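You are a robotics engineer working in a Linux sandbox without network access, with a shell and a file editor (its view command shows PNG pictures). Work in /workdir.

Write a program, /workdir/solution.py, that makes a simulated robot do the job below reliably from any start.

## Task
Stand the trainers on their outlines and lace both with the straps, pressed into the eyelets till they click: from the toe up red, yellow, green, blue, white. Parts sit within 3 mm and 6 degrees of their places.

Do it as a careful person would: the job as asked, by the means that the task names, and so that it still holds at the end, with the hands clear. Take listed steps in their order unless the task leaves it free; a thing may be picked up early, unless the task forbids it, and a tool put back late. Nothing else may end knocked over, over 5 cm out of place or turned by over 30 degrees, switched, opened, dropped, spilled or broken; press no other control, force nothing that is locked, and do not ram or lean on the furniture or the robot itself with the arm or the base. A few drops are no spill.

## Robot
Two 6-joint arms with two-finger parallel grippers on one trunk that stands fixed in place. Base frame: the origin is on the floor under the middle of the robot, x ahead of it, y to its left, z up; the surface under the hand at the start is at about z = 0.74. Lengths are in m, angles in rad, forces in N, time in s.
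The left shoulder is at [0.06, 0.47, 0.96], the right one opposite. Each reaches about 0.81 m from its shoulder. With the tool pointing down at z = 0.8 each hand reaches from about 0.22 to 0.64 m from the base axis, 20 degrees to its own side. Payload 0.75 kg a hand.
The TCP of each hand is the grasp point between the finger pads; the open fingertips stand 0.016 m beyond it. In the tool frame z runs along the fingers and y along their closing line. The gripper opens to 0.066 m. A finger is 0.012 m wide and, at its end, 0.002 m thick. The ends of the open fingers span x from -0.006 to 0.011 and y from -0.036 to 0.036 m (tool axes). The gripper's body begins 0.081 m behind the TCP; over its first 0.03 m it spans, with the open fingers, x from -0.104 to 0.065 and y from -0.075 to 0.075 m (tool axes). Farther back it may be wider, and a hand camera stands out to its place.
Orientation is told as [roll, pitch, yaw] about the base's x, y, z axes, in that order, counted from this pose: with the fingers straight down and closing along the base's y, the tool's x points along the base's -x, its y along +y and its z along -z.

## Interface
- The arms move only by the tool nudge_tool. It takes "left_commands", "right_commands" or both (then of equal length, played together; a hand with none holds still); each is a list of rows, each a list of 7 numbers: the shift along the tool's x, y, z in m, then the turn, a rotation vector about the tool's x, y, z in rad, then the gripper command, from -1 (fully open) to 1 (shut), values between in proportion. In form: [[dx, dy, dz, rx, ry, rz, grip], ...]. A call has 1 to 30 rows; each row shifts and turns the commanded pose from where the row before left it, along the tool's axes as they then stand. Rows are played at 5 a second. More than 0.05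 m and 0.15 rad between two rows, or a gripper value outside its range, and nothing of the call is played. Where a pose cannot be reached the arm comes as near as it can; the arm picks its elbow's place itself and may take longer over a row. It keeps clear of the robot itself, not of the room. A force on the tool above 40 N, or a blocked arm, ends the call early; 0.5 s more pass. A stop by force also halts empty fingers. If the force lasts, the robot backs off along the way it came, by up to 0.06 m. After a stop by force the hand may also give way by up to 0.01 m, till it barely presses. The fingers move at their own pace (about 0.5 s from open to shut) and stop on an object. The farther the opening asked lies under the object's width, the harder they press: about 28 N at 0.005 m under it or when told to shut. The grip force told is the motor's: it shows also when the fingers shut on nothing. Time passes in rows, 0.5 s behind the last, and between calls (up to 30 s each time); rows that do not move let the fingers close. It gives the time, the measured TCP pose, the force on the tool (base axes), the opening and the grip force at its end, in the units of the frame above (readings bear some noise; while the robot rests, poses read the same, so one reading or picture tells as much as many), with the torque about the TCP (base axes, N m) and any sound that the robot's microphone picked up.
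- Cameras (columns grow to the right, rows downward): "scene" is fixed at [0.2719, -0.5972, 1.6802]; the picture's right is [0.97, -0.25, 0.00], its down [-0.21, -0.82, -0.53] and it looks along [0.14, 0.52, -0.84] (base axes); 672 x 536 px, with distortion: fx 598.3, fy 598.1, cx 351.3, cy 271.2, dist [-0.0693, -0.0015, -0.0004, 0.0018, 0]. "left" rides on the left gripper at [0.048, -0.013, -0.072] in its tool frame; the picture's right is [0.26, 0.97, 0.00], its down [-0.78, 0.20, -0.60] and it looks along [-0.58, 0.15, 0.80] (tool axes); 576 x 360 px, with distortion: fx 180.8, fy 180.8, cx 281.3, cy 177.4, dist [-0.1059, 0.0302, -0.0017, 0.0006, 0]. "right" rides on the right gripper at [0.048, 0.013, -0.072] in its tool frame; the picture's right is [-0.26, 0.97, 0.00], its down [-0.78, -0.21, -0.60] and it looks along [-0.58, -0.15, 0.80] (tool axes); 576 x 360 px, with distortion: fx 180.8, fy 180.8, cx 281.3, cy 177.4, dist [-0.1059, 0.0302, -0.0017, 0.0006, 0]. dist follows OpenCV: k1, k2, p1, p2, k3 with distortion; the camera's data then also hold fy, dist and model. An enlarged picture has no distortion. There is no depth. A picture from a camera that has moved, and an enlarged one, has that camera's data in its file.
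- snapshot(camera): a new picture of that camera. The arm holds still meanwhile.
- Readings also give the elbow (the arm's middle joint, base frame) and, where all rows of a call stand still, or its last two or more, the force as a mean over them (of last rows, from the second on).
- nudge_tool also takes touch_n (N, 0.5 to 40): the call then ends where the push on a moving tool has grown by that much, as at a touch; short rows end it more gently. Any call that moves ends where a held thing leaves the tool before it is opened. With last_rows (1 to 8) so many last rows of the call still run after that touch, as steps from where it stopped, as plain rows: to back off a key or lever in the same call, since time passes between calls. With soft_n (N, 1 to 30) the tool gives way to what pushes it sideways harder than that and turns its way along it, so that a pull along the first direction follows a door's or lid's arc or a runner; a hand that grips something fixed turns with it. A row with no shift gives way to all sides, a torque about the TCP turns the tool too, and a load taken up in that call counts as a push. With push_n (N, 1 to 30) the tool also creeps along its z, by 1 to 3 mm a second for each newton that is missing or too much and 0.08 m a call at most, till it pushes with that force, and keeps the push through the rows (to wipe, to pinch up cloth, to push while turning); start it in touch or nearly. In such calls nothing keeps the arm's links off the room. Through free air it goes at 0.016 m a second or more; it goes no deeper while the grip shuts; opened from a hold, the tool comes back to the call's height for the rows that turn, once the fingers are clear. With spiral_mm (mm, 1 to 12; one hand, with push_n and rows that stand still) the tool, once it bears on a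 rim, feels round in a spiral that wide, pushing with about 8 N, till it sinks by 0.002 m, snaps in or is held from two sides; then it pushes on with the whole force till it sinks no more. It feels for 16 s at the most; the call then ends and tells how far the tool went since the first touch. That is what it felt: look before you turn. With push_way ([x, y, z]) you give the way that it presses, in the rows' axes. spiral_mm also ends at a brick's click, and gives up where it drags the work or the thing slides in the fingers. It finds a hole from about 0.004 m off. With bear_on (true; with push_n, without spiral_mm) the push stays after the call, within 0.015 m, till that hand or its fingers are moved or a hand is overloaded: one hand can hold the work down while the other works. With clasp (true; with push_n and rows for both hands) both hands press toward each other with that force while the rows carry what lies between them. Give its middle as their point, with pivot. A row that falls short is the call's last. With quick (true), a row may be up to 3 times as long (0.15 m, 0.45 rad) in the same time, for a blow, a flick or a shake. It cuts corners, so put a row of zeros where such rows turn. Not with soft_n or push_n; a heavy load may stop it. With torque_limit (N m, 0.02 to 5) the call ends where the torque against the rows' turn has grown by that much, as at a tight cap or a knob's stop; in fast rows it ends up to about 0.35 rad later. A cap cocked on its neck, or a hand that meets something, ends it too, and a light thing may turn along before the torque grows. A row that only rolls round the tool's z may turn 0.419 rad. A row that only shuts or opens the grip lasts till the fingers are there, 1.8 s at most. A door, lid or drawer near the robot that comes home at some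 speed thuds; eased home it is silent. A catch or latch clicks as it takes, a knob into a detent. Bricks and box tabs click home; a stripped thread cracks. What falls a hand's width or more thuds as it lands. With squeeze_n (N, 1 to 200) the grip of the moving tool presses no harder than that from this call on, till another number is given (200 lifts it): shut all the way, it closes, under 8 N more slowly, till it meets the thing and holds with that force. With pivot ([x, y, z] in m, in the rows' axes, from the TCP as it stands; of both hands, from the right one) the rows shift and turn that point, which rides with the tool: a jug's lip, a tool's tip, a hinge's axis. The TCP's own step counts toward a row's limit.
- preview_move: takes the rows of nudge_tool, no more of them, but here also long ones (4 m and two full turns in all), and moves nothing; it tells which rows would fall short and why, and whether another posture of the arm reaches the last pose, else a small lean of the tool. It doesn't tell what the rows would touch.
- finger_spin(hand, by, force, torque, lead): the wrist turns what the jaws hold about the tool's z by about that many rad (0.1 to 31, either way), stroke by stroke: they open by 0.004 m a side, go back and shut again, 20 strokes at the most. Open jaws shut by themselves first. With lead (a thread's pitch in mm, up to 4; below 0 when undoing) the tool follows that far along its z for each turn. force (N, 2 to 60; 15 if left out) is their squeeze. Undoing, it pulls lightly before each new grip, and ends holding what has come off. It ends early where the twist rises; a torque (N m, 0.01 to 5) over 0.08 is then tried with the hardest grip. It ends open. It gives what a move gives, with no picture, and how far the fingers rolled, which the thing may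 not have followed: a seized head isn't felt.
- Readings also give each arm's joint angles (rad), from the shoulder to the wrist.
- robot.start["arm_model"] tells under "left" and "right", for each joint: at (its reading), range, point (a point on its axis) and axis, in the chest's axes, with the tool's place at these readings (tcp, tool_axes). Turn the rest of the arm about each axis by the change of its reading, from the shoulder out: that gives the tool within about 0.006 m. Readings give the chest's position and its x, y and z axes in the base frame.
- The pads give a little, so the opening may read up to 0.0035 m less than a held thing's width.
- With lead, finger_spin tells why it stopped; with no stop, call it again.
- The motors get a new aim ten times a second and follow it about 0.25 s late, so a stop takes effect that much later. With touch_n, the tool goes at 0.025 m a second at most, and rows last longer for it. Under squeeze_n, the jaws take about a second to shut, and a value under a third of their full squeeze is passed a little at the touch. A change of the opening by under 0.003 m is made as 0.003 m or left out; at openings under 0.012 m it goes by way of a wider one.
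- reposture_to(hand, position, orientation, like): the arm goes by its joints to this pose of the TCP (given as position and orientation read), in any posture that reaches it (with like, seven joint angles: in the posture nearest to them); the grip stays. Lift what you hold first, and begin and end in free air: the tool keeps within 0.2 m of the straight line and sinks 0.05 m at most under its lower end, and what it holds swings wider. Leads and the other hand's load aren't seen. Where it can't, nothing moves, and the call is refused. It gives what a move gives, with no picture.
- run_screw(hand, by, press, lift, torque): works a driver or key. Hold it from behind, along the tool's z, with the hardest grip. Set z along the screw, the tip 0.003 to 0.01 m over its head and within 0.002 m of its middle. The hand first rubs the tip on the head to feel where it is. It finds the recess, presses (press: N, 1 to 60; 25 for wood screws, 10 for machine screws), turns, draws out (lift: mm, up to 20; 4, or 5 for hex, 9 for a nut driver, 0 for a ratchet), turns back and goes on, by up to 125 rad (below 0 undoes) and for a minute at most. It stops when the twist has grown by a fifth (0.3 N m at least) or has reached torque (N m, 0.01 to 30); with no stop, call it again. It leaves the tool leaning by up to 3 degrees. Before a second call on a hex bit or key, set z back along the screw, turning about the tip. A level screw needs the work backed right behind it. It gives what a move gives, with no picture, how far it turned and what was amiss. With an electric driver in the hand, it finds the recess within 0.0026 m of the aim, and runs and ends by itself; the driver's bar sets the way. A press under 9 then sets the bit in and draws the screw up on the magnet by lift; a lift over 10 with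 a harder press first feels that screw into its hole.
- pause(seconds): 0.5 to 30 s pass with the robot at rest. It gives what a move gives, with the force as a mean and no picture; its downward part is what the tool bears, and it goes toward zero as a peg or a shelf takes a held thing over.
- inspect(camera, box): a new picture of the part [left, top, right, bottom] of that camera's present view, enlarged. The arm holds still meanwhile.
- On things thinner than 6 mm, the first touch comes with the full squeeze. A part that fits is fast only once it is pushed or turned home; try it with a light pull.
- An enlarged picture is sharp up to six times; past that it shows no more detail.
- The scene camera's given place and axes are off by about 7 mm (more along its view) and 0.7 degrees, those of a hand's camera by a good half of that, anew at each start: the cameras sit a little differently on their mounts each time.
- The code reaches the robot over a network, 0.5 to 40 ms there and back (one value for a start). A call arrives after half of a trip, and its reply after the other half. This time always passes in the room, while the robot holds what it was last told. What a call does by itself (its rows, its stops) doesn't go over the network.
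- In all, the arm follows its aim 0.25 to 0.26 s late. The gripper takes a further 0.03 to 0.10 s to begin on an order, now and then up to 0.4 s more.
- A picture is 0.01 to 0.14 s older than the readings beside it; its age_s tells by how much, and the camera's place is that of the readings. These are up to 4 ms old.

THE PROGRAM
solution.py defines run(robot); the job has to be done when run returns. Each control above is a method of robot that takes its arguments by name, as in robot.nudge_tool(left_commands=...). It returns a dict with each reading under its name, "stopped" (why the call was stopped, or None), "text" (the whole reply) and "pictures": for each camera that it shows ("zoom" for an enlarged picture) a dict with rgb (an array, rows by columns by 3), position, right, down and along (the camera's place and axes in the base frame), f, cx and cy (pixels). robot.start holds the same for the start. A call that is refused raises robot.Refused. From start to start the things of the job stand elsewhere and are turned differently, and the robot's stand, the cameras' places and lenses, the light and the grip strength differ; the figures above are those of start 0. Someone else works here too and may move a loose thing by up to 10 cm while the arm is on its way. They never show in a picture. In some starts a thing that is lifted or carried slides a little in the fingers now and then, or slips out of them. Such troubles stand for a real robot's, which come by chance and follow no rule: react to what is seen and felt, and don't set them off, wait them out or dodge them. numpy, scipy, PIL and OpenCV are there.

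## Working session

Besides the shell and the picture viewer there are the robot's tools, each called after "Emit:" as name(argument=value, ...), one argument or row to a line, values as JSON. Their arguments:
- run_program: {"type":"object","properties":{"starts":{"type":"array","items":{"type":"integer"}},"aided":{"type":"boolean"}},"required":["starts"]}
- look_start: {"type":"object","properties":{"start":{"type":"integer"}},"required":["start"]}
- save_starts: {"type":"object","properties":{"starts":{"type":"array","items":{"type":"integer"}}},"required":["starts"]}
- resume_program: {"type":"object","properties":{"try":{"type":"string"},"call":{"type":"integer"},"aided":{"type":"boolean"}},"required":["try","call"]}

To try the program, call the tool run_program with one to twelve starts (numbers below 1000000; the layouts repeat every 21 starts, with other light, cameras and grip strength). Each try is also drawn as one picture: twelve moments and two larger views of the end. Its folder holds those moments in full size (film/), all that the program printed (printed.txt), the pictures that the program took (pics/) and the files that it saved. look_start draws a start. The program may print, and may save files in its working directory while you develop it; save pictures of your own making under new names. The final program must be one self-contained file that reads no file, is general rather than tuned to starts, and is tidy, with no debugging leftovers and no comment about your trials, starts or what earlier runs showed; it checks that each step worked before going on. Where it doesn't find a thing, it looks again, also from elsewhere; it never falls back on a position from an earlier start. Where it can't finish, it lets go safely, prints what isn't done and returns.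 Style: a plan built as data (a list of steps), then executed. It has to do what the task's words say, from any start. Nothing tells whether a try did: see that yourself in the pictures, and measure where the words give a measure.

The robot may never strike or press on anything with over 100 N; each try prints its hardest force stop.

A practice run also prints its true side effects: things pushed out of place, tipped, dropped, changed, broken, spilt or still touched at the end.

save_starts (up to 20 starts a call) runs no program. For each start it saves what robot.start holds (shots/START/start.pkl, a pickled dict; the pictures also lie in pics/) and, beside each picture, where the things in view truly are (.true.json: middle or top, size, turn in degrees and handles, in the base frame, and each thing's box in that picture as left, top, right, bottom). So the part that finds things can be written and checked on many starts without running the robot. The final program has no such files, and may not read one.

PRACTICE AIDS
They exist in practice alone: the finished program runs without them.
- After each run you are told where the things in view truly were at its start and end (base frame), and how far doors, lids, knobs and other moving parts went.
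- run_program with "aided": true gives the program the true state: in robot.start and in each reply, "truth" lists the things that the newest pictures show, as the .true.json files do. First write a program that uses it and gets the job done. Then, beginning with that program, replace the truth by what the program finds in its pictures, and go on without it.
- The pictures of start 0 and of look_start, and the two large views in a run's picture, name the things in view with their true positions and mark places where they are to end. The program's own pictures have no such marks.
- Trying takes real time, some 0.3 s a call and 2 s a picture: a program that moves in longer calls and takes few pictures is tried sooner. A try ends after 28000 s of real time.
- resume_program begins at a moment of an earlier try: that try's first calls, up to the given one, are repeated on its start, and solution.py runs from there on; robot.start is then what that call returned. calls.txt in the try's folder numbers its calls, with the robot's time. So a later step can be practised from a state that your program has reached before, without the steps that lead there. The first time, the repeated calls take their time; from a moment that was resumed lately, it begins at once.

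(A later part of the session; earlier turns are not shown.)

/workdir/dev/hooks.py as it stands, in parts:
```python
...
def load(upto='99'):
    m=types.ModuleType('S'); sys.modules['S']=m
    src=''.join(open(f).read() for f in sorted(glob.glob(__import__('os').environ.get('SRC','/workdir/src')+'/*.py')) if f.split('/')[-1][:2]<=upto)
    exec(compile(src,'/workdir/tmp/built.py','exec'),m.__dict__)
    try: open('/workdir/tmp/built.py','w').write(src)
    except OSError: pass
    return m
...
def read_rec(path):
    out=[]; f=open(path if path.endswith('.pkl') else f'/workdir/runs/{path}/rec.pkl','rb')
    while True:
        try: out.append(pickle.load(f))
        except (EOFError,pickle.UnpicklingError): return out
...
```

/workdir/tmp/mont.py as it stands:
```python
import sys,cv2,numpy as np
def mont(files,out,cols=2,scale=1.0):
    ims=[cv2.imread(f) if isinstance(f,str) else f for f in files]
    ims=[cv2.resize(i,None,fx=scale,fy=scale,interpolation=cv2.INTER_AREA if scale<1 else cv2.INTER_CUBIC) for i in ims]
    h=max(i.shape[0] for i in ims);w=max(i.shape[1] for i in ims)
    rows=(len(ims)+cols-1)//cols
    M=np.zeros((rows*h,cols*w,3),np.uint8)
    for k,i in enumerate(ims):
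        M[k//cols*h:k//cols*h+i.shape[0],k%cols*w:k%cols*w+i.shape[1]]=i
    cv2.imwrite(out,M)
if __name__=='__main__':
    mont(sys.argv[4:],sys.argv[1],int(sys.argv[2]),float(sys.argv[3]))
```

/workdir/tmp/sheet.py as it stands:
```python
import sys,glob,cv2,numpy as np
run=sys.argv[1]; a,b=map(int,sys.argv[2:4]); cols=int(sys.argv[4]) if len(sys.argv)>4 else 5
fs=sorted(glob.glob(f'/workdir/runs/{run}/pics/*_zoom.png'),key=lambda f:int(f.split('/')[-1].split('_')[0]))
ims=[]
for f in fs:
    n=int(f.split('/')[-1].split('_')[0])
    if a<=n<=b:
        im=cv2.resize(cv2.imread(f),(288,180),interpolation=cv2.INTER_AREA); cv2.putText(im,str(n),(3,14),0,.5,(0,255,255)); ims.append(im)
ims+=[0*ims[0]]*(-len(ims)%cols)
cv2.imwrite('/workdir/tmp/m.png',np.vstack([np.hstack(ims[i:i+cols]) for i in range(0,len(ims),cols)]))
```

```bash
cd /workdir; cat tmp/pops2.py; echo; cat tmp/snaps2.py; grep -c " snap" runs/07[2-5]*/printed.txt runs/08[23]*/printed.txt | cut -d: -f2 | paste -sd+ | bc; grep -H " pop" runs/07[2-5]*/printed.txt runs/08[23]*/printed.txt | cut -c1-120; grep -B14 -A3 -m1 "thread True" runs/083_start63/printed.txt | cut -c1-230
```

```text
import sys,re
for run in sys.argv[1:]:
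    L=[' '.join(l.split()).replace('[ ','[').replace(' ]',']') for l in open(f'/workdir/runs/{run}/printed.txt') if l.strip()]
    for i,l in enumerate(L):
        if 'note' in l and 'snap' in l:
            m=[x for x in L[max(0,i-6):i] if 'measure' in x]
            col=[x for x in L[:i] if 'scene_hints' in x][-1].split()[2]
            nxt=L[i+1:i+5]; pop=' pop ' in ' '.join(nxt[:2])
            pr=[x for x in nxt if ' press ' in x]; se=[x for x in nxt if 'is_seated' in x]
            print('POP' if pop else 'ok ',run[9:],l.split()[0],col[:3],'m',re.findall(r'measure (\[.*?\] \[.*?\])',m[-1])[0] if m else '', 'p',re.findall(r'None (\[.*?\] \[.*?\])',pr[0])[0] if pr else '', 's',re.findall(r'(\[.*?\] \[.*?\])',se[0])[0] if se and not pop else '')

import sys,glob,re,numpy as np
rows=[]
for f in sorted(sum((glob.glob(f'/workdir/runs/{r}_*/printed.txt') for r in sys.argv[1].split(',')),[])):
    L=[re.sub(' +',' ',l.strip()).replace('[ ','[').replace(' ]',']') for l in open(f,errors='ignore') if l.strip()]
    num=lambda l:np.array([float(x) for x in re.findall(r'-?\d+\.\d*',l.split('measure')[1])][:6])
    for i,l in enumerate(L):
        m=re.search(r'scene_hints (\w+) strap of the (\w+)',l)
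        if m: col=m[2][0]+'-'+m[1]
        if ' snap' in l and 'note' in l:
            b=[x for x in L[:i] if ' measure [' in x][-2:]
            k=i
            while k<len(L) and ' thread ' not in L[k]: k+=1
            ms=[num(x) for x in L[i:k] if ' measure [' in x and 'shoe' in x][:3]
            if ms: rows.append((f.split('/')[-2][2:].replace('_start',':'),int(l.split()[0][:-1]),col,num(b[-1]),np.mean(ms[-2:],0)))
bad={('2:89',154),('2:43',183),('2:60',208),('2:43',506),('2:46',472)}
for col in sorted({r[2] for r in rows}):
    V=np.array([r[4] for r in rows if r[2]==col and r[:2] not in bad]); B=np.array([r[3] for r in rows if r[2]==col and r[:2] not in bad])
    print(col,len(V),'latched',np.median(V,0).round(2),'sd',(1.48*np.median(abs(V-np.median(V,0)),0)).round(2))
    if col in('l-red','l-green'):
        for r in sorted((r for r in rows if r[2]==col),key=lambda r:-r[4][2]): print('    ','BAD' if r[:2] in bad else '   ',r[0],'before',r[3],'latched',r[4].round(2))
runs/072_start110/printed.txt:181s note right pop  F [-0.3  0.2 -2.1]
runs/072_start110/printed.txt:501s note left pop  F [-3.3  5.2 -2.4]
runs/072_start42/printed.txt:217s note left pop  F [-1.5  2.3 -1.3]
runs/072_start81/printed.txt:207s note right pop  F [-0.6 -1.2 -0.2]
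runs/074_start131/printed.txt:530s note left pop  F [  7.7  -9.6 -10.8]
runs/074_start58/printed.txt:277s note left pop  F [-3.3  5.6 -0.6]
runs/075_start165/printed.txt:195s note right pop  F [-1.  -1.6  0.8]
runs/082_start1010/printed.txt:169s note right pop  F [-0.5 -1.6 -0.5]
runs/082_start1010/printed.txt:210s note right pop  F [ 0.6 -1.2 -2.2]
runs/083_start58/printed.txt:172s note right pop  F [-5.9 -7.4  0.9]
147s ease 30 -> 25.8
147s check_hold True w14.9 sup 0.98/278 [-0.1 -0.7 -0.8] [-0.4  0.4 -0.2]
147s lift True w14.9
153s measure [-1.   9.1 24. ] [-1.6  0.3  0.6] shoe [-0.2  1.1 -2.1] [ 0.3 -0.5  0.2] hold True w14.9 sup 0.94/215 [-0.2 -0.5 -0.7] [-2.4  0.1  0.7]
154s measure [-3.4  3.2 16.5] [ 0.2  0.3 -0.2] shoe [-0.3  1.1 -2.5] [ 0.5 -0.3  0.3] hold True w14.9 sup 0.89/211 [-0.2 -0.4 -0.6] [-2.3 -0.1  1. ]
156s measure [-0.8  0.7 12.9] [ 0.3 -0.   0.3] shoe [ 0.2  1.4 -2.1] [ 0.4 -0.5  0.2] hold True w14.9 sup 0.89/220 [-0.3 -0.1 -0.5] [-2.3 -0.   1. ]
157s measure [ 0.5 -1.5  1.7] [-0.   0.5 -0.4] shoe [ 0.5  1.8 -2.2] [ 0.5 -0.9  0.4] hold True w14.9 sup 0.83/213 [-0.2 -0.2 -0.5] [-2.7  0.2  0.5]
158s note right snap  F [ 3.1  6.4 31.2]
159s press None [ 0.7 -0.9 -1. ] [ 0.   0.2 -0.8] F[ -7.  -11.9  -1. ]
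160s ease 8 -> 0.5
160s measure [ 0.  -1.1 -0.1] [-1.8  0.1 -0.7] shoe [-0.6  1.7 -1.9] [ 0.3 -1.  -0.1] hold True w14.9 sup 0.77/189 [-0.1 -0.5  0.1] [-4.8 -0.1  0.3]
161s ease -1 -> 0.5
161s measure [ 0.  -1.  -0.1] [-2.   0.1 -0.4] shoe [-0.6  1.5 -2.4] [ 0.5 -1.  -0.4] hold True w14.9 sup 0.77/192 [-0.1 -0.5  0.2] [-5.1 -0.1  0.4]
161s withstands_pull True w14.9
165s thread True [-2.4 19.  12.1] [-2.2  0.9 -0.4] F[13.7 14.2 -8.3]
== checkpoint 8 call 190 t 165.7 lace left red
171s scene_hints red strap of the right trainer [[(0.284), (0.167)]]
173s confirm True sup 0.94/150 [0.286 0.168 0.743] yaw-124 up[-0.82  0.57 -0.02]bash: bc: command not found
```

```bash
cd /workdir; cat > tmp/pops3.py <<'E'
import sys,glob,re,numpy as np,pickle
np.set_printoptions(precision=1,suppress=True,linewidth=220)
rows=[]
for f in sorted(sum((glob.glob(f'/workdir/runs/{r}_*/printed.txt') for r in sys.argv[1].split(',')),[])):
    L=[re.sub(' +',' ',l.strip()) for l in open(f,errors='ignore') if l.strip()]
    nums=lambda l:np.array([float(x) for x in re.findall(r'-?\d+\.\d*',l)])
    for i,l in enumerate(L):
        m=re.search(r'scene_hints (\w+) strap of the (\w+)',l)
        if m: col=m[2][0]+'-'+m[1]
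        m=re.search(r'is_seated (\w+) False',l)
        if m: col=col[:2]+m[1]
        if ' snap' in l and 'note' in l:
            k=i
            while k<len(L) and ' thread ' not in L[k]: k+=1
            ms=[x for x in L[i:k] if ' measure [' in x and 'shoe' in x]
            b=[x for x in L[:i] if ' measure [' in x][-1]
            if not ms or k>=len(L) or sum(' snap' in x for x in L[i:k])>1: continue
            g=[x for x in L[:i] if 'grasp L' in x][-1].split()
            pop=any(' pop ' in x for x in L[i:k]); v=nums(ms[-1].split('measure')[1]); 
            rows.append(dict(run=f.split('/')[-2].replace('_start',':'),t=l.split()[0],col=col,pop=pop,seat=v[:6],shoe=v[6:12],hold=v[-6:],w=v[12],before=nums(b.split('measure')[1]),g=g[2]+g[4],early='press' not in L[i+1],F=nums(l.split(' F ')[1]),ok='True' in L[k].split()[2]))
pickle.dump(rows,open('/workdir/tmp/pops3.pkl','wb'))
import collections
print(collections.Counter((r['col'],r['pop']) for r in rows))
for side in 'lr':
    R=[r for r in rows if r['col']==side+'-red']
    for key in('seat','hold','before'):
        V=np.array([r[key][:6] for r in R if not r['pop']]); print(side,key,len(V),np.median(V,0),V.std(0))
    for r in R:
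        if r['pop']: print('  POP',r['run'],r['t'],r['g'],'early' if r['early'] else '','before',r['before'][:6],'seat',r['seat'],'hold',r['hold'],'F',r['F'],r['ok'])
E
python3 tmp/pops3.py 072,073,074,075,082,083; grep -B12 -A8 " pop " runs/083_start58/printed.txt | cut -c1-230
```

```text
154s lift True w14.8
161s measure [-1.3 12.1 25.8] [-0.9  0.3  0.7] shoe [-1.   0.3 -2.5] [ 0.3 -0.2 -0. ] hold True w14.8 sup 0.95/223 [ 0.  -0.6 -0.8] [-3.3 -1.4  1.3]
163s measure [ 0.4  5.6 15.1] [-0.1 -0.3  0.2] shoe [-0.8  0.5 -2.2] [ 0.4 -0.2  0.1] hold True w14.8 sup 0.91/233 [-0.  -0.3 -0.6] [-3.6 -1.6  1.7]
164s measure [-0.2  0.1 11.7] [ 0.5 -0.1  0.3] shoe [-1.1  0.4 -2.2] [ 0.3 -0.2  0.1] hold True w14.8 sup 0.91/230 [-0.1 -0.2 -0.6] [-3.4 -1.7  2.1]
166s measure [ 0.2 -1.   1.5] [-0.4  0.1 -0.8] shoe [-0.4  0.6 -2.4] [ 0.4 -0.4  0.2] hold True w14.8 sup 0.80/211 [ 0.  -0.3 -0.6] [-3.9 -1.5  1.5]
167s note right snap  F [ 6.3  3.1 26.5]
168s press None [-0.2 -0.5 -0.8] [-0.3 -0.1 -1. ] F[-7.7 -8.9  1.6]
169s ease 8 -> 0.7
169s measure [-0.1 -1.  -0. ] [-1.9 -0.3 -1. ] shoe [-0.7 -0.1 -1.6] [ 0.  -0.6  0.3] hold True w15.1 sup 0.76/191 [ 0.1 -0.9  0.1] [-6.3 -1.6  1.6]
170s ease -2 -> 0.2
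170s measure [-0.1 -0.9  0. ] [-1.6 -0.2 -1.1] shoe [-0.3  0.2 -1.7] [ 0.2 -0.9  0.2] hold True w15.1 sup 0.77/191 [ 0.2 -0.9  0.1] [-6.3 -1.5  1.5]
170s withstands_pull True w15.1
172s note right pop  F [-5.9 -7.4  0.9]
173s thread True [ 0.1 17.9  8.1] [-0.9  0.4 -1.1] F[11.3 14.1 -6.8]
176s is_seated red False [-0.2 -2.4 -8.2] [0.8 0.1 0.7] sup 0.07/14
176s missing left ['red'] clicks [0, 0]
177s is_seated red False [-0.2 -2.3 -7.8] [ 0.3 -0.1  0.5] sup 0.06/11
179s confirm True sup 0.73/115 [ 0.517 -0.101  0.834] yaw-90 up[-1.    0.    0.01]
   grasp S-pin slant90 lean0 flip-1 askew10 trouble 2.93 kerb -74.7 jams 0
182s track True sup 0.79/208 [ -0.2   3.8 -53.4] [-0.1  0.8 -0. ]
183s track True sup 0.80/212 [ -0.9  -0.1 -25.5] [0.6 0.5 0.2]Traceback (most recent call last):
  File "/workdir/tmp/pops3.py", line 18, in <module>
    g=[x for x in L[:i] if 'grasp L' in x][-1].split()
      ~~~~~~~~~~~~~~~~~~~~~~~~~~~~~~~~~~~~^^^^
IndexError: list index out of range
```

```bash
cd /workdir; sed -i "s/g=\[x for x in L\[:i\] if 'grasp L' in x\]\[-1\].split()/g=(['a b c d e']+[x for x in L[:i] if 'grasp L' in x])[-1].split()/" tmp/pops3.py; python3 tmp/pops3.py 072,073,074,075,082,083; python3 - <<'E'
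import sys; sys.path.insert(0,'/workdir/dev')
from hooks import *
np.set_printoptions(precision=2,suppress=True,linewidth=220)
R=read_rec('083_start58')
for k,(n,kw,r) in enumerate(R):
    if n=='nudge_tool' and 164<r['t']<173.5:
        h='right'; rows=np.array(kw[h+'_commands'])
        print(k,r['t'],len(rows),(rows[:,:3].sum(0)*1e3),rows[-1,6].round(2),np.array(r[h+'_position'])*1e3,np.degrees(r[h+'_orientation']),r[h+'_contact_force'],r[h+'_moment'],r[h+'_gripper_width'],r.get('heard'))
E
```

```text
Counter({('r-red', False): 44, ('l-red', False): 43, ('l-yellow', False): 43, ('l-green', False): 41, ('r-green', False): 41, ('r-yellow', False): 41, ('l-blue', False): 33, ('r-blue', False): 33, ('l-white', False): 33, ('r-white', False): 31, ('l-red', True): 6, ('r-red', True): 2})
l seat 43 [-0.1 -1.  -0.2 -1.6 -0.1 -0.4] [0.1 0.1 0.2 0.6 0.2 0.5]
l hold 43 [ 0.  -0.5  0.1 -3.9 -0.5  0.6] [0.2 1.3 1.1 2.8 0.8 0.8]
l before 43 [ 0.2 -1.2  1.1 -0.5  0.2 -0.4] [0.2 0.3 0.3 0.6 0.2 0.3]
  POP 072:110 175s slant66flip1  before [ 0.2 -0.4  1.3 -0.8  0.5 -0.3] seat [ 0.  -0.5  0.2 -2.  -0.2 -0.3] hold [ 0.2 -0.2  0.  -3.8 -1.4  2. ] F [ 6.6  9.9 32.1] True
  POP 072:81 200s slant54flip1  before [ 0.2 -0.9  1.2 -0.4 -0.2 -0.8] seat [-0.1 -1.  -0.  -1.7 -0.3 -0.7] hold [-0.  -2.5  2.1 -3.4 -0.6  1.5] F [ 6.8  7.  31.4] True
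  POP 075:165 189s slant54flip1  before [ 0.3 -0.9  0.8 -0.6  0.7 -0.1] seat [-0.1 -0.8  0.1 -2.  -0.4 -0.4] hold [-0.1 -0.   0.2 -4.3 -0.6  1.7] F [ 6.7  9.2 30.9] True
  POP 082:1010 163s slant60flip1  before [ 0.2 -0.9  1.2 -1.7  0.4 -0.7] seat [-0.1 -1.   0.  -2.7 -0.1 -1. ] hold [ 0.2 -0.7  0.2 -5.1 -1.5  1.2] F [13.3 15.6 26.7] True
  POP 082:1010 205s slant54flip1  before [ 0.3 -0.8  1.5 -0.8  0.5 -0.6] seat [-0.2 -0.8  0.1 -2.3 -0.4 -0.3] hold [ 0.1  0.4 -0.1 -2.9 -1.1  1.4] F [-3.3 -9.8 24.5] True
  POP 083:58 167s slant54flip1  before [ 0.2 -1.   1.5 -0.4  0.1 -0.8] seat [-0.1 -0.9  0.  -1.6 -0.2 -1.1] hold [ 0.2 -0.9  0.1 -6.3 -1.5  1.5] F [ 6.3  3.1 26.5] True
r seat 44 [ 0.1 -1.1 -0.1 -1.6  0.2  0.2] [0.1 0.2 0.2 0.9 0.2 0.6]
r hold 44 [ 0.  -0.8  0.1 -5.   0.3 -0.3] [0.2 1.2 1.4 2.5 0.7 0.6]
r before 44 [-0.2 -1.3  1.3 -0.6  0.   0.3] [0.3 0.3 0.5 0.6 0.2 0.3]
  POP 072:42 212s slant66flip1  before [-0.1 -1.   1.  -0.7 -0.3  0.4] seat [ 0.1 -0.9  0.  -1.2  0.1 -0.1] hold [ 0.3 -0.   0.2 -3.6  0.  -1.9] F [ 1.1 -3.7 29.4] True
  POP 074:58 271s slant54flip1  before [-0.2 -1.1  1.6  0.2 -0.2  0.7] seat [ 0.1 -1.1 -0.  -1.1  0.2  0.9] hold [-0.1 -0.6  0.1 -5.1  1.  -1.2] F [ 11.9 -18.2  29.1] True
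194 165.8 6 [15.81  0.5   7.93] 1.0 [ 516.8 -101.1  859.3] [  0.4  -50.59  -4.01] [1.1, 2.3, 6.5] [-0.15, 0.02, -0.28] 0.0148 None
196 167.0 3 [ 46.2  -13.    20.13] 1.0 [ 516.4 -101.6  857. ] [  0.69 -50.42  -4.41] [6.3, 3.1, 26.5] [-0.07, -0.46, -0.09] 0.0151 snap
197 167.9 2 [-54.05  12.5  -25.8 ] 1.0 [ 516.4 -101.5  857.1] [  0.69 -50.42  -4.41] [-7.7, -8.9, 1.6] [0.16, 0.09, 0.21] 0.0148 None
198 169.0 3 [-13.63   2.25  -9.34] 1.0 [ 515.8 -101.5  857.9] [  0.11 -49.9   -4.01] [-1.9, -3.2, -6.1] [0.24, -0.15, 0.33] 0.0151 None
200 170.0 2 [19.76 -3.04 12.79] 1.0 [ 515.8 -101.4  857.7] [  0.4  -49.79  -4.41] [-8.3, -8.9, 5.1] [0.15, 0.05, 0.01] 0.0151 None
202 170.8 1 [-6.18  0.62 -4.62] 1.0 [ 515.8 -101.3  857.7] [  0.4  -49.73  -4.53] [-5.1, -6.4, 0.7] [0.05, 0.02, 0.15] 0.0151 None
203 171.7 1 [0. 0. 0.] 0.27 [ 516.1 -101.3  858. ] [  0.57 -49.68  -4.58] [-5.9, -7.4, 0.9] [0.11, -0.03, 0.21] 0.0239 pop
204 173.2 5 [ -2.07   0.01 -28.8 ] 0.27 [ 497.1 -101.   865.6] [ -0.57 -49.1   -3.72] [11.3, 14.1, -6.8] [0.16, -0.07, 0.3] 0.0239 None
```

```bash
cd /workdir; python3 - <<'E'
import pickle,numpy as np
np.set_printoptions(precision=1,suppress=True,linewidth=220)
rows=pickle.load(open('tmp/pops3.pkl','rb'))
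R=[r for r in rows if r['col'].endswith('red')]
s=lambda r:1 if r['col'][0]=='l' else -1
for r in sorted(R,key=lambda r:-r['seat'][2]-0.001*r['hold'][5]*s(r))[:30]:
    print('POP' if r['pop'] else '   ',r['run'],r['col'][0],r['g'][5:7],'E' if r['early'] else ' ','seat',r['seat'][1:4],'skew',r['hold'][4:]*s(r),'F',r['F'],'shoe',r['shoe'][[0,1,4]])
for c in('red','yellow','green','blue','white'):
    V=np.array([r['seat'] for r in rows if r['col'].endswith(c)]); print(c,np.median(V,0),np.percentile(V[:,2],[5,25,75,95]), np.median([r['before'][:6] for r in rows if r['col'].endswith(c)],0),np.mean([r['early'] for r in rows if r['col'].endswith(c)]).round(2))
print(np.mean([r['hold'][5]*s(r)>=1.2 for r in R]))
E
```

```text
POP 072:110 l 66   seat [-0.5  0.2 -2. ] skew [-1.4  2. ] F [ 6.6  9.9 32.1] shoe [ 1.5  1.4 -0.5]
POP 075:165 l 54   seat [-0.8  0.1 -2. ] skew [-0.6  1.7] F [ 6.7  9.2 30.9] shoe [ 2.1  2.4 -1.1]
POP 082:1010 l 54   seat [-0.8  0.1 -2.3] skew [-1.1  1.4] F [-3.3 -9.8 24.5] shoe [-1.2 -0.3 -0.4]
    074:63 r 54   seat [-0.9  0.1 -1.4] skew [-0.1  0.1] F [  8.7 -10.2  24.5] shoe [ 1.2  1.9 -1.9]
    083:63 r 54   seat [-0.9  0.1 -1.4] skew [ 0.9 -0.1] F [ 3.8 -4.2 30. ] shoe [ 1.2  0.6 -1.9]
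POP 072:42 r 66   seat [-0.9  0.  -1.2] skew [-0.   1.9] F [ 1.1 -3.7 29.4] shoe [-0.8  1.6 -0.3]
POP 072:81 l 54   seat [-1.  -0.  -1.7] skew [-0.6  1.5] F [ 6.8  7.  31.4] shoe [ 2.3  0.  -0.5]
POP 083:58 l 54   seat [-0.9  0.  -1.6] skew [-1.5  1.5] F [ 6.3  3.1 26.5] shoe [-0.3  0.2 -0.9]
POP 074:58 r 54   seat [-1.1 -0.  -1.1] skew [-1.   1.2] F [ 11.9 -18.2  29.1] shoe [ 0.4  2.7 -1.1]
POP 082:1010 l 60   seat [-1.   0.  -2.7] skew [-1.5  1.2] F [13.3 15.6 26.7] shoe [-0.7 -0.6 -0.4]
    074:57 r 54   seat [-1.  -0.  -1.4] skew [-1.2  1. ] F [ 2.5 -3.9 25. ] shoe [-0.2  1.9 -0.9]
    072:67 l 54   seat [-1.  -0.  -1.7] skew [-0.1  0.9] F [13.8 16.3 28.8] shoe [ 0.  -1.6 -1.1]
    075:150 r 54   seat [-1.1 -0.  -1.5] skew [-0.7  0.4] F [ 12.9 -20.3  29.1] shoe [ 0.2  1.8 -0.9]
    083:97 r 54   seat [-1.  -0.  -1.4] skew [0.5 0.4] F [ 3.3 -7.1 29.6] shoe [ 1.1 -0.4 -1. ]
    073:66 r 54   seat [-0.9  0.  -2. ] skew [-0.6  0.3] F [ 10.7 -12.2  27.1] shoe [ 3.4 -1.3 -1.1]
    075:138 r 46   seat [-1.1 -0.  -1. ] skew [-0.7  0.2] F [ 7.6 -4.8 26.6] shoe [ 0.6  2.6 -1.1]
    075:143 r 54   seat [-1.  -0.  -1.5] skew [-0.1  0. ] F [ 10.  -13.4  24.8] shoe [ 0.6  1.9 -1. ]
    075:152 r 54   seat [-1.  -0.  -1.4] skew [-0.5 -0.3] F [ 14.2 -21.8  27.4] shoe [-0.2  1.1 -1. ]
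    074:98 l 66   seat [-0.7 -0.1 -1.4] skew [-0.4  2.8] F [ 2.1  4.6 28.8] shoe [-1.9  0.3 -0.4]
    075:98 l 66   seat [-0.9 -0.1 -1.2] skew [-1.6  2.7] F [-0.2 -4.  27.9] shoe [-1.8 -1.6 -0.3]
    073:117 l 66   seat [-0.6 -0.1 -1.5] skew [-0.4  2.6] F [ 1.1  2.3 27.6] shoe [-0.5  0.5 -0.5]
    073:49 r 54   seat [-0.9 -0.1 -1.8] skew [-2.   2.6] F [ 5.8 -3.9 26.2] shoe [-0.9  1.7 -0.9]
    074:58 l 54   seat [-1.  -0.1 -1.8] skew [-1.6  1.9] F [ 3.6  6.7 29.6] shoe [ 0.8 -0.2 -0.7]
    083:98 l 66   seat [-0.8 -0.1 -1.3] skew [-1.3  1.8] F [-1.2 -4.9 28. ] shoe [-1.9 -1.2 -0.2]
    083:58 l 54   seat [-0.9 -0.1 -1.8] skew [-0.8  1.7] F [ 6.7  7.7 27.1] shoe [ 1.3 -0.8 -0.5]
    074:51 r 54   seat [-1.1 -0.1 -1.6] skew [-0.4  1.5] F [ 2.6  2.2 25.9] shoe [ 0.9  0.7 -1. ]
    072:64 l 54   seat [-1.  -0.1 -1.1] skew [-0.8  1.2] F [ 1.3  5.2 28.9] shoe [ 2.7  0.  -1.2]
    072:45 l 46   seat [-1.  -0.1 -1.2] skew [-0.9  1. ] F [-1.2 -4.  26.3] shoe [ 1.2  2.5 -1.1]
    072:113 r 54   seat [-1.1 -0.1 -2. ] skew [-1.1  0.9] F [ 9.2 -8.8 27. ] shoe [-0.8  2.5 -0.4]
    072:81 l 54   seat [-1.  -0.1 -1.3] skew [-0.7  0.9] F [ 1.4 -0.8 32. ] shoe [ 2.3 -0.1 -0.8]
red [ 0.  -1.  -0.1 -1.6  0.  -0.1] [-0.7 -0.2 -0.1  0. ] [ 0.1 -1.2  1.2 -0.6  0.1 -0.1] 0.0
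yellow [ 0.  -1.  -0.2 -2.   0.1  0. ] [-0.3 -0.2 -0.1 -0.1] [ 0.  -1.1  1.4 -0.6  0.  -0.1] 0.0
green [ 0.  -1.1 -0.2 -1.9  0.1  0. ] [-0.9 -0.2 -0.2 -0.1] [-0.1 -1.   1.4 -0.6  0.1 -0.1] 0.01
blue [ 0.  -1.1 -0.2 -1.6  0.   0.1] [-1.  -0.2 -0.2 -0.1] [ 0.  -1.1  1.1 -1.9 -0.1  0. ] 0.03
white [ 0.  -0.9 -0.4 -3.3  0.1 -0.2] [-0.6 -0.5 -0.3 -0.1] [-0.1 -0.9  1.9 -0.6  0.1 -0.2] 0.0
0.22105263157894736
```

```bash
cd /workdir; python3 - <<'E'
import glob,re
for f in sorted(glob.glob('runs/0[5-8]*/printed.txt')):
    L=[re.sub(' +',' ',l.strip()) for l in open(f,errors='ignore') if l.strip()]
    for i,l in enumerate(L):
        m=re.search(r'confirm True sup (\S+) \[ ?(\S+) +(\S+) +(\S+?) ?\] (.*)',l)
        if m and float(m[4])>0.775:
            g=[x for x in L[i+1:i+4] if 'grasp' in x]; out=[]
            for x in L[i+1:i+16]:
                if 'confirm' in x or 'is_seated' in x or 'put_aside' in x: break
                if re.search('pinch|lift|track False',x): out.append(' '.join(x.split()[1:4]))
            print(f.split('/')[1][1:].replace('_start',':'),l.split()[0],m[1],m[2],m[3],m[4],m[5],'|',' '.join(g[0].split()[1:8]) if g else '','|',out)
E
```

```text
59:11 191s 0.64/100 0.499 -0.086 0.828 yaw-91 up[ 0.81 -0.03 0.58] | L-ends slant60 lean0 flip1 askew0 trouble 3.67 | ['track False sup', 'pinch False w25.9']
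59:11 203s 0.68/103 0.499 -0.086 0.826 yaw89 up[ 0.82 -0.03 0.57] | L-ends slant54 lean0 flip-1 askew0 trouble 4.14 | ['pinch False w25.9']
59:11 222s 0.69/107 0.499 -0.086 0.829 yaw89 up[ 0.82 -0.03 0.57] | S-pin slant60 lean0 flip1 askew22 trouble 3.84 | ['track False sup', 'pinch False w13.0']
59:11 236s 0.60/97 0.498 -0.087 0.831 yaw90 up[ 1. -0.01 -0.03] | S-pin slant105 lean0 flip1 askew10 trouble 3.15 | ['pinch False w0.0']
59:11 253s 0.64/101 0.497 -0.088 0.837 yaw88 up[ 0.99 -0.06 -0.16] | S-pin slant105 lean0 flip-1 askew20 trouble 1.97 | ['pinch False w0.0']
59:11 281s 0.66/101 0.5 -0.08 0.827 yaw91 up[ 0.82 -0.02 0.58] | L-ends slant60 lean0 flip1 askew0 trouble 3.82 | ['track False sup', 'pinch False w25.7']
59:11 293s 0.63/102 0.496 -0.083 0.841 yaw90 up[ 1. -0.01 -0.05] | S-pin slant105 lean0 flip1 askew10 trouble 1.83 | ['pinch True w1.4', 'lift True w1.4']
59:16 149s 0.75/125 0.506 -0.095 0.832 yaw-97 up[-0.99 0.12 -0. ] | S-pin slant105 lean0 flip1 askew20 trouble 3.60 | ['pinch False w0.0']
59:16 173s 0.79/137 0.502 -0.099 0.836 yaw-107 up[-0.94 0.28 -0.17] | S-pin slant105 lean0 flip-1 askew10 trouble 2.56 | ['pinch True w1.5', 'lift True w1.5']
59:6 174s 0.66/101 0.507 -0.087 0.829 yaw90 up[ 0.81 -0.02 0.58] | L-ends slant60 lean0 flip1 askew0 trouble 3.38 | ['track False sup', 'pinch False w25.6']
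59:6 189s 0.64/99 0.508 -0.087 0.829 yaw-90 up[ 0.8 -0.02 0.6 ] | L-ends slant54 lean0 flip-1 askew0 trouble 3.42 | ['pinch False w25.6']
59:6 204s 0.65/100 0.507 -0.087 0.829 yaw90 up[ 0.81 -0.02 0.59] | L-ends slant60 lean0 flip1 askew0 trouble 3.31 | ['track False sup', 'pinch False w25.6']
59:6 219s 0.66/100 0.508 -0.087 0.829 yaw-90 up[ 0.8 -0.02 0.61] | S-ends slant44 lean0 flip1 askew23 trouble 4.04 | ['pinch False w25.6']
59:6 229s 0.69/103 0.508 -0.088 0.829 yaw90 up[ 0.81 -0.02 0.59] | S-ends slant44 lean0 flip-1 askew23 trouble 3.76 | ['pinch False w25.6']
59:6 245s 0.65/102 0.508 -0.087 0.829 yaw-90 up[ 0.8 -0.02 0.6 ] | S-pin slant60 lean0 flip1 askew22 trouble 4.03 | ['pinch False w0.0']
59:6 265s 0.65/100 0.508 -0.087 0.829 yaw90 up[ 0.81 -0.02 0.58] | S-pin slant60 lean0 flip-1 askew22 trouble 4.16 | ['pinch True w1.4', 'lift True w1.4']
59:6 347s 0.72/113 0.513 -0.088 0.833 yaw-90 up[-1. -0.01 0.01] | S-pin slant70 lean0 flip-1 askew21 trouble 2.86 | ['pinch True w1.4', 'lift True w1.4']
59:9 193s 0.66/134 0.489 -0.122 0.834 yaw74 up[ 0.95 -0.27 -0.15] | S-pin slant105 lean0 flip1 askew10 trouble 2.06 | ['pinch False w0.0']
59:9 213s 0.64/167 0.479 -0.127 0.834 yaw110 up[ 0.94 0.33 -0.02] | S-pin slant135 lean0 flip1 askew23 trouble 1.15 | ['pinch False w13.3']
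59:9 231s 0.69/182 0.479 -0.126 0.835 yaw110 up[ 0.94 0.33 -0.02] | S-pin slant135 lean0 flip-1 askew15 trouble 1.33 | ['pinch False w0.0']
59:9 259s 0.70/168 0.479 -0.127 0.838 yaw109 up[ 0.95 0.32 -0.04] | S-pin slant105 lean0 flip1 askew10 trouble 1.71 | ['pinch False w0.0']
59:9 275s 0.64/169 0.479 -0.126 0.835 yaw109 up[ 0.94 0.33 -0. ] | S-pin slant105 lean0 flip-1 askew10 trouble 2.11 | ['track False sup', 'pinch False w12.2']
59:9 294s 0.68/180 0.479 -0.126 0.835 yaw109 up[ 0.95 0.32 -0.03] | S-pin slant135 lean0 flip1 askew23 trouble 1.01 | ['pinch False w12.2']
59:9 305s 0.61/161 0.479 -0.126 0.834 yaw109 up[ 0.94 0.33 -0.01] | S-pin slant135 lean0 flip-1 askew15 trouble 1.44 | ['pinch False w0.0']
59:9 332s 0.71/173 0.479 -0.126 0.838 yaw109 up[ 0.95 0.32 -0.03] | S-pin slant135 lean0 flip1 askew11 trouble 2.08 | ['pinch False w13.3']
59:9 342s 0.72/169 0.479 -0.126 0.838 yaw109 up[ 0.95 0.32 -0.01] | S-pin slant90 lean0 flip-1 askew15 trouble 2.58 | ['pinch True w1.4', 'lift True w1.4']
62:43 196s 0.71/111 0.518 -0.09 0.833 yaw-89 up[-0.99 -0.02 0.12] | S-pin slant70 lean0 flip-1 askew21 trouble 3.42 | ['pinch True w1.1', 'lift False w0.0']
62:43 217s 0.71/118 0.512 -0.093 0.832 yaw-92 up[-1. 0.03 0.01] | S-pin slant90 lean0 flip1 askew10 trouble 3.29 | ['pinch False w0.0']
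62:43 242s 0.70/119 0.524 -0.093 0.836 yaw-128 up[-0.79 0.61 0.02] | S-pin slant135 lean0 flip-1 askew23 trouble 2.67 | ['pinch False w0.0']
62:43 264s 0.74/124 0.522 -0.092 0.835 yaw-127 up[-0.8 0.6 0.02] | S-pin slant135 lean0 flip1 askew23 trouble 2.96 | ['pinch False w0.0']
62:43 286s 0.72/120 0.522 -0.09 0.831 yaw-129 up[-0.78 0.58 0.22] | S-ends slant66 lean0 flip-1 askew15 trouble 4.38 | ['pinch True w15.5', 'lift True w15.1']
62:43 695s 0.69/91 0.549 -0.093 0.867 yaw-96 up[-0.43 0.27 0.86] | S-wid slant0 lean-15 flip1 askew10 trouble 0.02 | ['track False sup', 'pinch False w18.7']
62:43 710s 0.71/94 0.556 -0.089 0.849 yaw-91 up[-0.5 0.01 0.87] | S-ends slant25 lean0 flip-1 askew15 trouble 0.72 | ['pinch True w15.5', 'lift True w14.8']
62:46 707s 0.72/93 0.553 -0.091 0.848 yaw-90 up[-0.47 0.01 0.88] | S-ends slant25 lean0 flip1 askew15 trouble 0.27 | ['pinch False w26.0']
62:46 723s 0.72/93 0.553 -0.09 0.848 yaw-90 up[-0.47 0.01 0.88] | S-ends slant25 lean0 flip-1 askew15 trouble 0.30 | ['pinch False w26.0']
62:46 733s 0.62/81 0.547 -0.094 0.859 yaw-94 up[-0.42 0.22 0.88] | S-wid slant0 lean-46 flip1 askew0 trouble 0.07 | ['pinch False w0.0']
62:46 757s 0.62/79 0.549 -0.093 0.854 yaw-93 up[-0.44 0.17 0.88] | S-wid slant0 lean-46 flip-1 askew15 trouble 0.01 | ['track False sup', 'pinch False w18.9']
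62:46 774s 0.61/81 0.544 -0.093 0.871 yaw-88 up[-0.41 -0.13 0.9 ] | S-wid slant-0 lean0 flip1 askew0 trouble 0.00 | ['pinch False w0.0']
62:46 828s 0.67/89 0.553 -0.091 0.848 yaw-90 up[-0.47 0.02 0.88] | S-wid slant0 lean-38 flip1 askew0 trouble 0.51 | ['pinch False w0.0']
62:46 882s 0.65/81 0.546 -0.096 0.87 yaw-97 up[-0.4 0.32 0.86] | S-wid slant0 lean-28 flip-1 askew0 trouble 0.00 | ['pinch False w0.0']
62:46 928s 0.72/93 0.553 -0.091 0.849 yaw-90 up[-0.47 0.01 0.89] | S-ends slant-0 lean0 flip-1 askew25 trouble 0.23 | ['pinch False w0.0']
62:46 946s 0.69/86 0.549 -0.095 0.869 yaw-96 up[-0.43 0.32 0.84] | S-wid slant0 lean-38 flip-1 askew15 trouble 0.00 | ['track False sup', 'pinch False w19.1']
62:46 959s 0.71/87 0.549 -0.095 0.869 yaw-96 up[-0.43 0.32 0.84] | S-ends slant-0 lean0 flip-1 askew15 trouble 0.00 | ['track False sup', 'pinch False w25.7']
62:46 968s 0.66/80 0.549 -0.095 0.87 yaw-95 up[-0.42 0.32 0.85] | S-wid slant0 lean-38 flip1 askew15 trouble 0.00 | ['pinch False w0.0']
62:46 990s 0.62/76 0.549 -0.095 0.869 yaw-95 up[-0.43 0.31 0.85] | S-ends slant-0 lean0 flip1 askew15 trouble 0.00 | ['track False sup', 'pinch False w25.7']
62:46 1006s 0.69/87 0.547 -0.099 0.872 yaw-93 up[-0.43 0.2 0.88] | S-ends slant25 lean0 flip1 askew15 trouble 0.16 | ['track False sup', 'pinch False w25.7']
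62:46 1017s 0.71/96 0.551 -0.094 0.862 yaw-94 up[-0.45 0.23 0.86] | S-wid slant0 lean-15 flip1 askew0 trouble 0.19 | ['track False sup', 'pinch False w19.0']
62:46 1034s 0.70/87 0.549 -0.095 0.869 yaw-96 up[-0.43 0.32 0.84] | S-wid slant0 lean-28 flip-1 askew0 trouble 0.01 | ['pinch False w0.0']
62:46 1056s 0.65/81 0.548 -0.095 0.869 yaw-96 up[-0.43 0.32 0.84] | S-wid slant-0 lean0 flip-1 askew10 trouble 0.49 | ['pinch False w0.0']
62:46 1078s 0.69/89 0.548 -0.099 0.874 yaw-93 up[-0.43 0.22 0.87] | S-ends slant25 lean0 flip-1 askew15 trouble 0.19 | ['track False sup', 'pinch False w25.6']
62:46 1095s 0.61/81 0.552 -0.093 0.859 yaw-93 up[-0.45 0.2 0.87] | S-wid slant0 lean-15 flip-1 askew0 trouble 0.22 | ['pinch False w0.0']
62:46 1116s 0.62/80 0.552 -0.093 0.857 yaw-92 up[-0.45 0.17 0.88] | S-wid slant0 lean-38 flip-1 askew10 trouble 0.08 | []
62:89 167s 0.75/117 0.513 -0.104 0.834 yaw-90 up[-1. 0. 0.01] | S-hgt slant90 lean-46 flip-1 askew10 trouble 1.12 | ['pinch True w10.0', 'lift True w10.0']
72:110 190s 0.67/106 0.518 -0.102 0.835 yaw-91 up[-1. 0.02 0.02] | S-pin slant90 lean0 flip1 askew10 trouble 3.07 | ['pinch False w0.0']
72:110 216s 0.67/107 0.517 -0.107 0.834 yaw-90 up[-1. -0.01 0.02] | S-pin slant90 lean0 flip-1 askew10 trouble 2.71 | ['pinch False w0.0']
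72:110 234s 0.74/119 0.516 -0.109 0.834 yaw-86 up[-1. -0.07 0.02] | S-pin slant70 lean0 flip-1 askew21 trouble 2.52 | ['pinch False w0.0']
72:110 254s 0.81/139 0.491 -0.113 0.829 yaw-59 up[-0.86 -0.51 -0. ] | S-ends slant54 lean0 flip1 askew22 trouble 3.31 | ['pinch True w14.5', 'lift True w14.5']
72:42 225s 0.79/125 0.507 0.036 0.831 yaw-90 up[-1. 0.01 -0.01] | S-hgt slant90 lean46 flip1 askew15 trouble 0.88 | ['pinch True w10.1', 'lift True w10.1']
72:81 215s 0.72/114 0.519 -0.093 0.832 yaw-91 up[-1. 0.02 0.01] | S-pin slant90 lean0 flip1 askew10 trouble 3.26 | ['pinch False w0.0']
72:81 240s 0.72/113 0.519 -0.097 0.83 yaw-90 up[-0.99 0. 0.15] | S-pin slant70 lean0 flip-1 askew21 trouble 2.96 | ['pinch True w1.4', 'lift True w1.7']
74:58 284s 0.72/116 0.519 0.038 0.832 yaw-92 up[-1. 0.04 0. ] | S-band slant93 lean12 flip1 askew10 trouble 1.83 | ['track False sup', 'pinch False w13.0']
74:58 296s 0.75/120 0.519 0.037 0.833 yaw-92 up[-1. 0.04 0. ] | S-pin slant70 lean0 flip1 askew21 trouble 1.66 | ['pinch False w0.0']
74:58 323s 0.80/127 0.517 0.022 0.831 yaw-89 up[-1. -0.01 0.01] | S-pin slant70 lean0 flip-1 askew10 trouble 2.76 | ['pinch True w1.3', 'lift True w1.8']
75:165 203s 0.69/113 0.518 -0.092 0.832 yaw-92 up[-1. 0.03 0.01] | S-hgt slant90 lean-46 flip-1 askew10 trouble 1.34 | ['pinch True w10.2', 'lift True w10.2']
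82:1010 177s 0.64/101 0.512 -0.102 0.834 yaw-90 up[-1. 0. 0.02] | L-ends slant54 lean0 flip1 askew0 trouble 0.00 | ['pinch True w14.9', 'lift True w14.9']
83:58 179s 0.73/115 0.517 -0.101 0.834 yaw-90 up[-1. 0. 0.01] | S-pin slant90 lean0 flip-1 askew10 trouble 2.93 | ['pinch False w0.0']
83:58 194s 0.69/108 0.516 -0.102 0.834 yaw-90 up[-1. -0.01 0.02] | S-pin slant90 lean0 flip1 askew10 trouble 2.96 | ['pinch False w0.0']
83:58 216s 0.70/111 0.518 -0.104 0.834 yaw-89 up[-1. -0.01 0.01] | S-pin slant70 lean0 flip-1 askew21 trouble 2.65 | ['pinch True w1.8', 'lift True w1.8']
```

```bash
cd /workdir; python3 tmp/sheet.py 084_start1020 432 560 8; python3 - <<'E'
L=[l.split() for l in open('/workdir/runs/084_start1020/calls.txt')]
print(' '.join(f"{l[1]}{l[3][0]}" for l in L if 353<float(l[1])<380))
E
```

```text
353.4n 353.5i 353.6i 353.7i 353.7p 354.9n 354.9i 355.0i 355.3p 357.2n 357.3i 357.3i 357.4p 359.3n 359.4i 359.4i 359.5p 361.0n 361.1i 361.1i 361.2p 363.0n 363.0i 363.1i 363.3i 363.3i 363.5p 368.4n 368.5i 368.6p 373.9n 374.0i 374.1i 374.2i 378.8n 378.8i 378.9i 379.0i 379.1i 379.1i 379.2i 379.3i 379.4i 379.4i 379.8p
```

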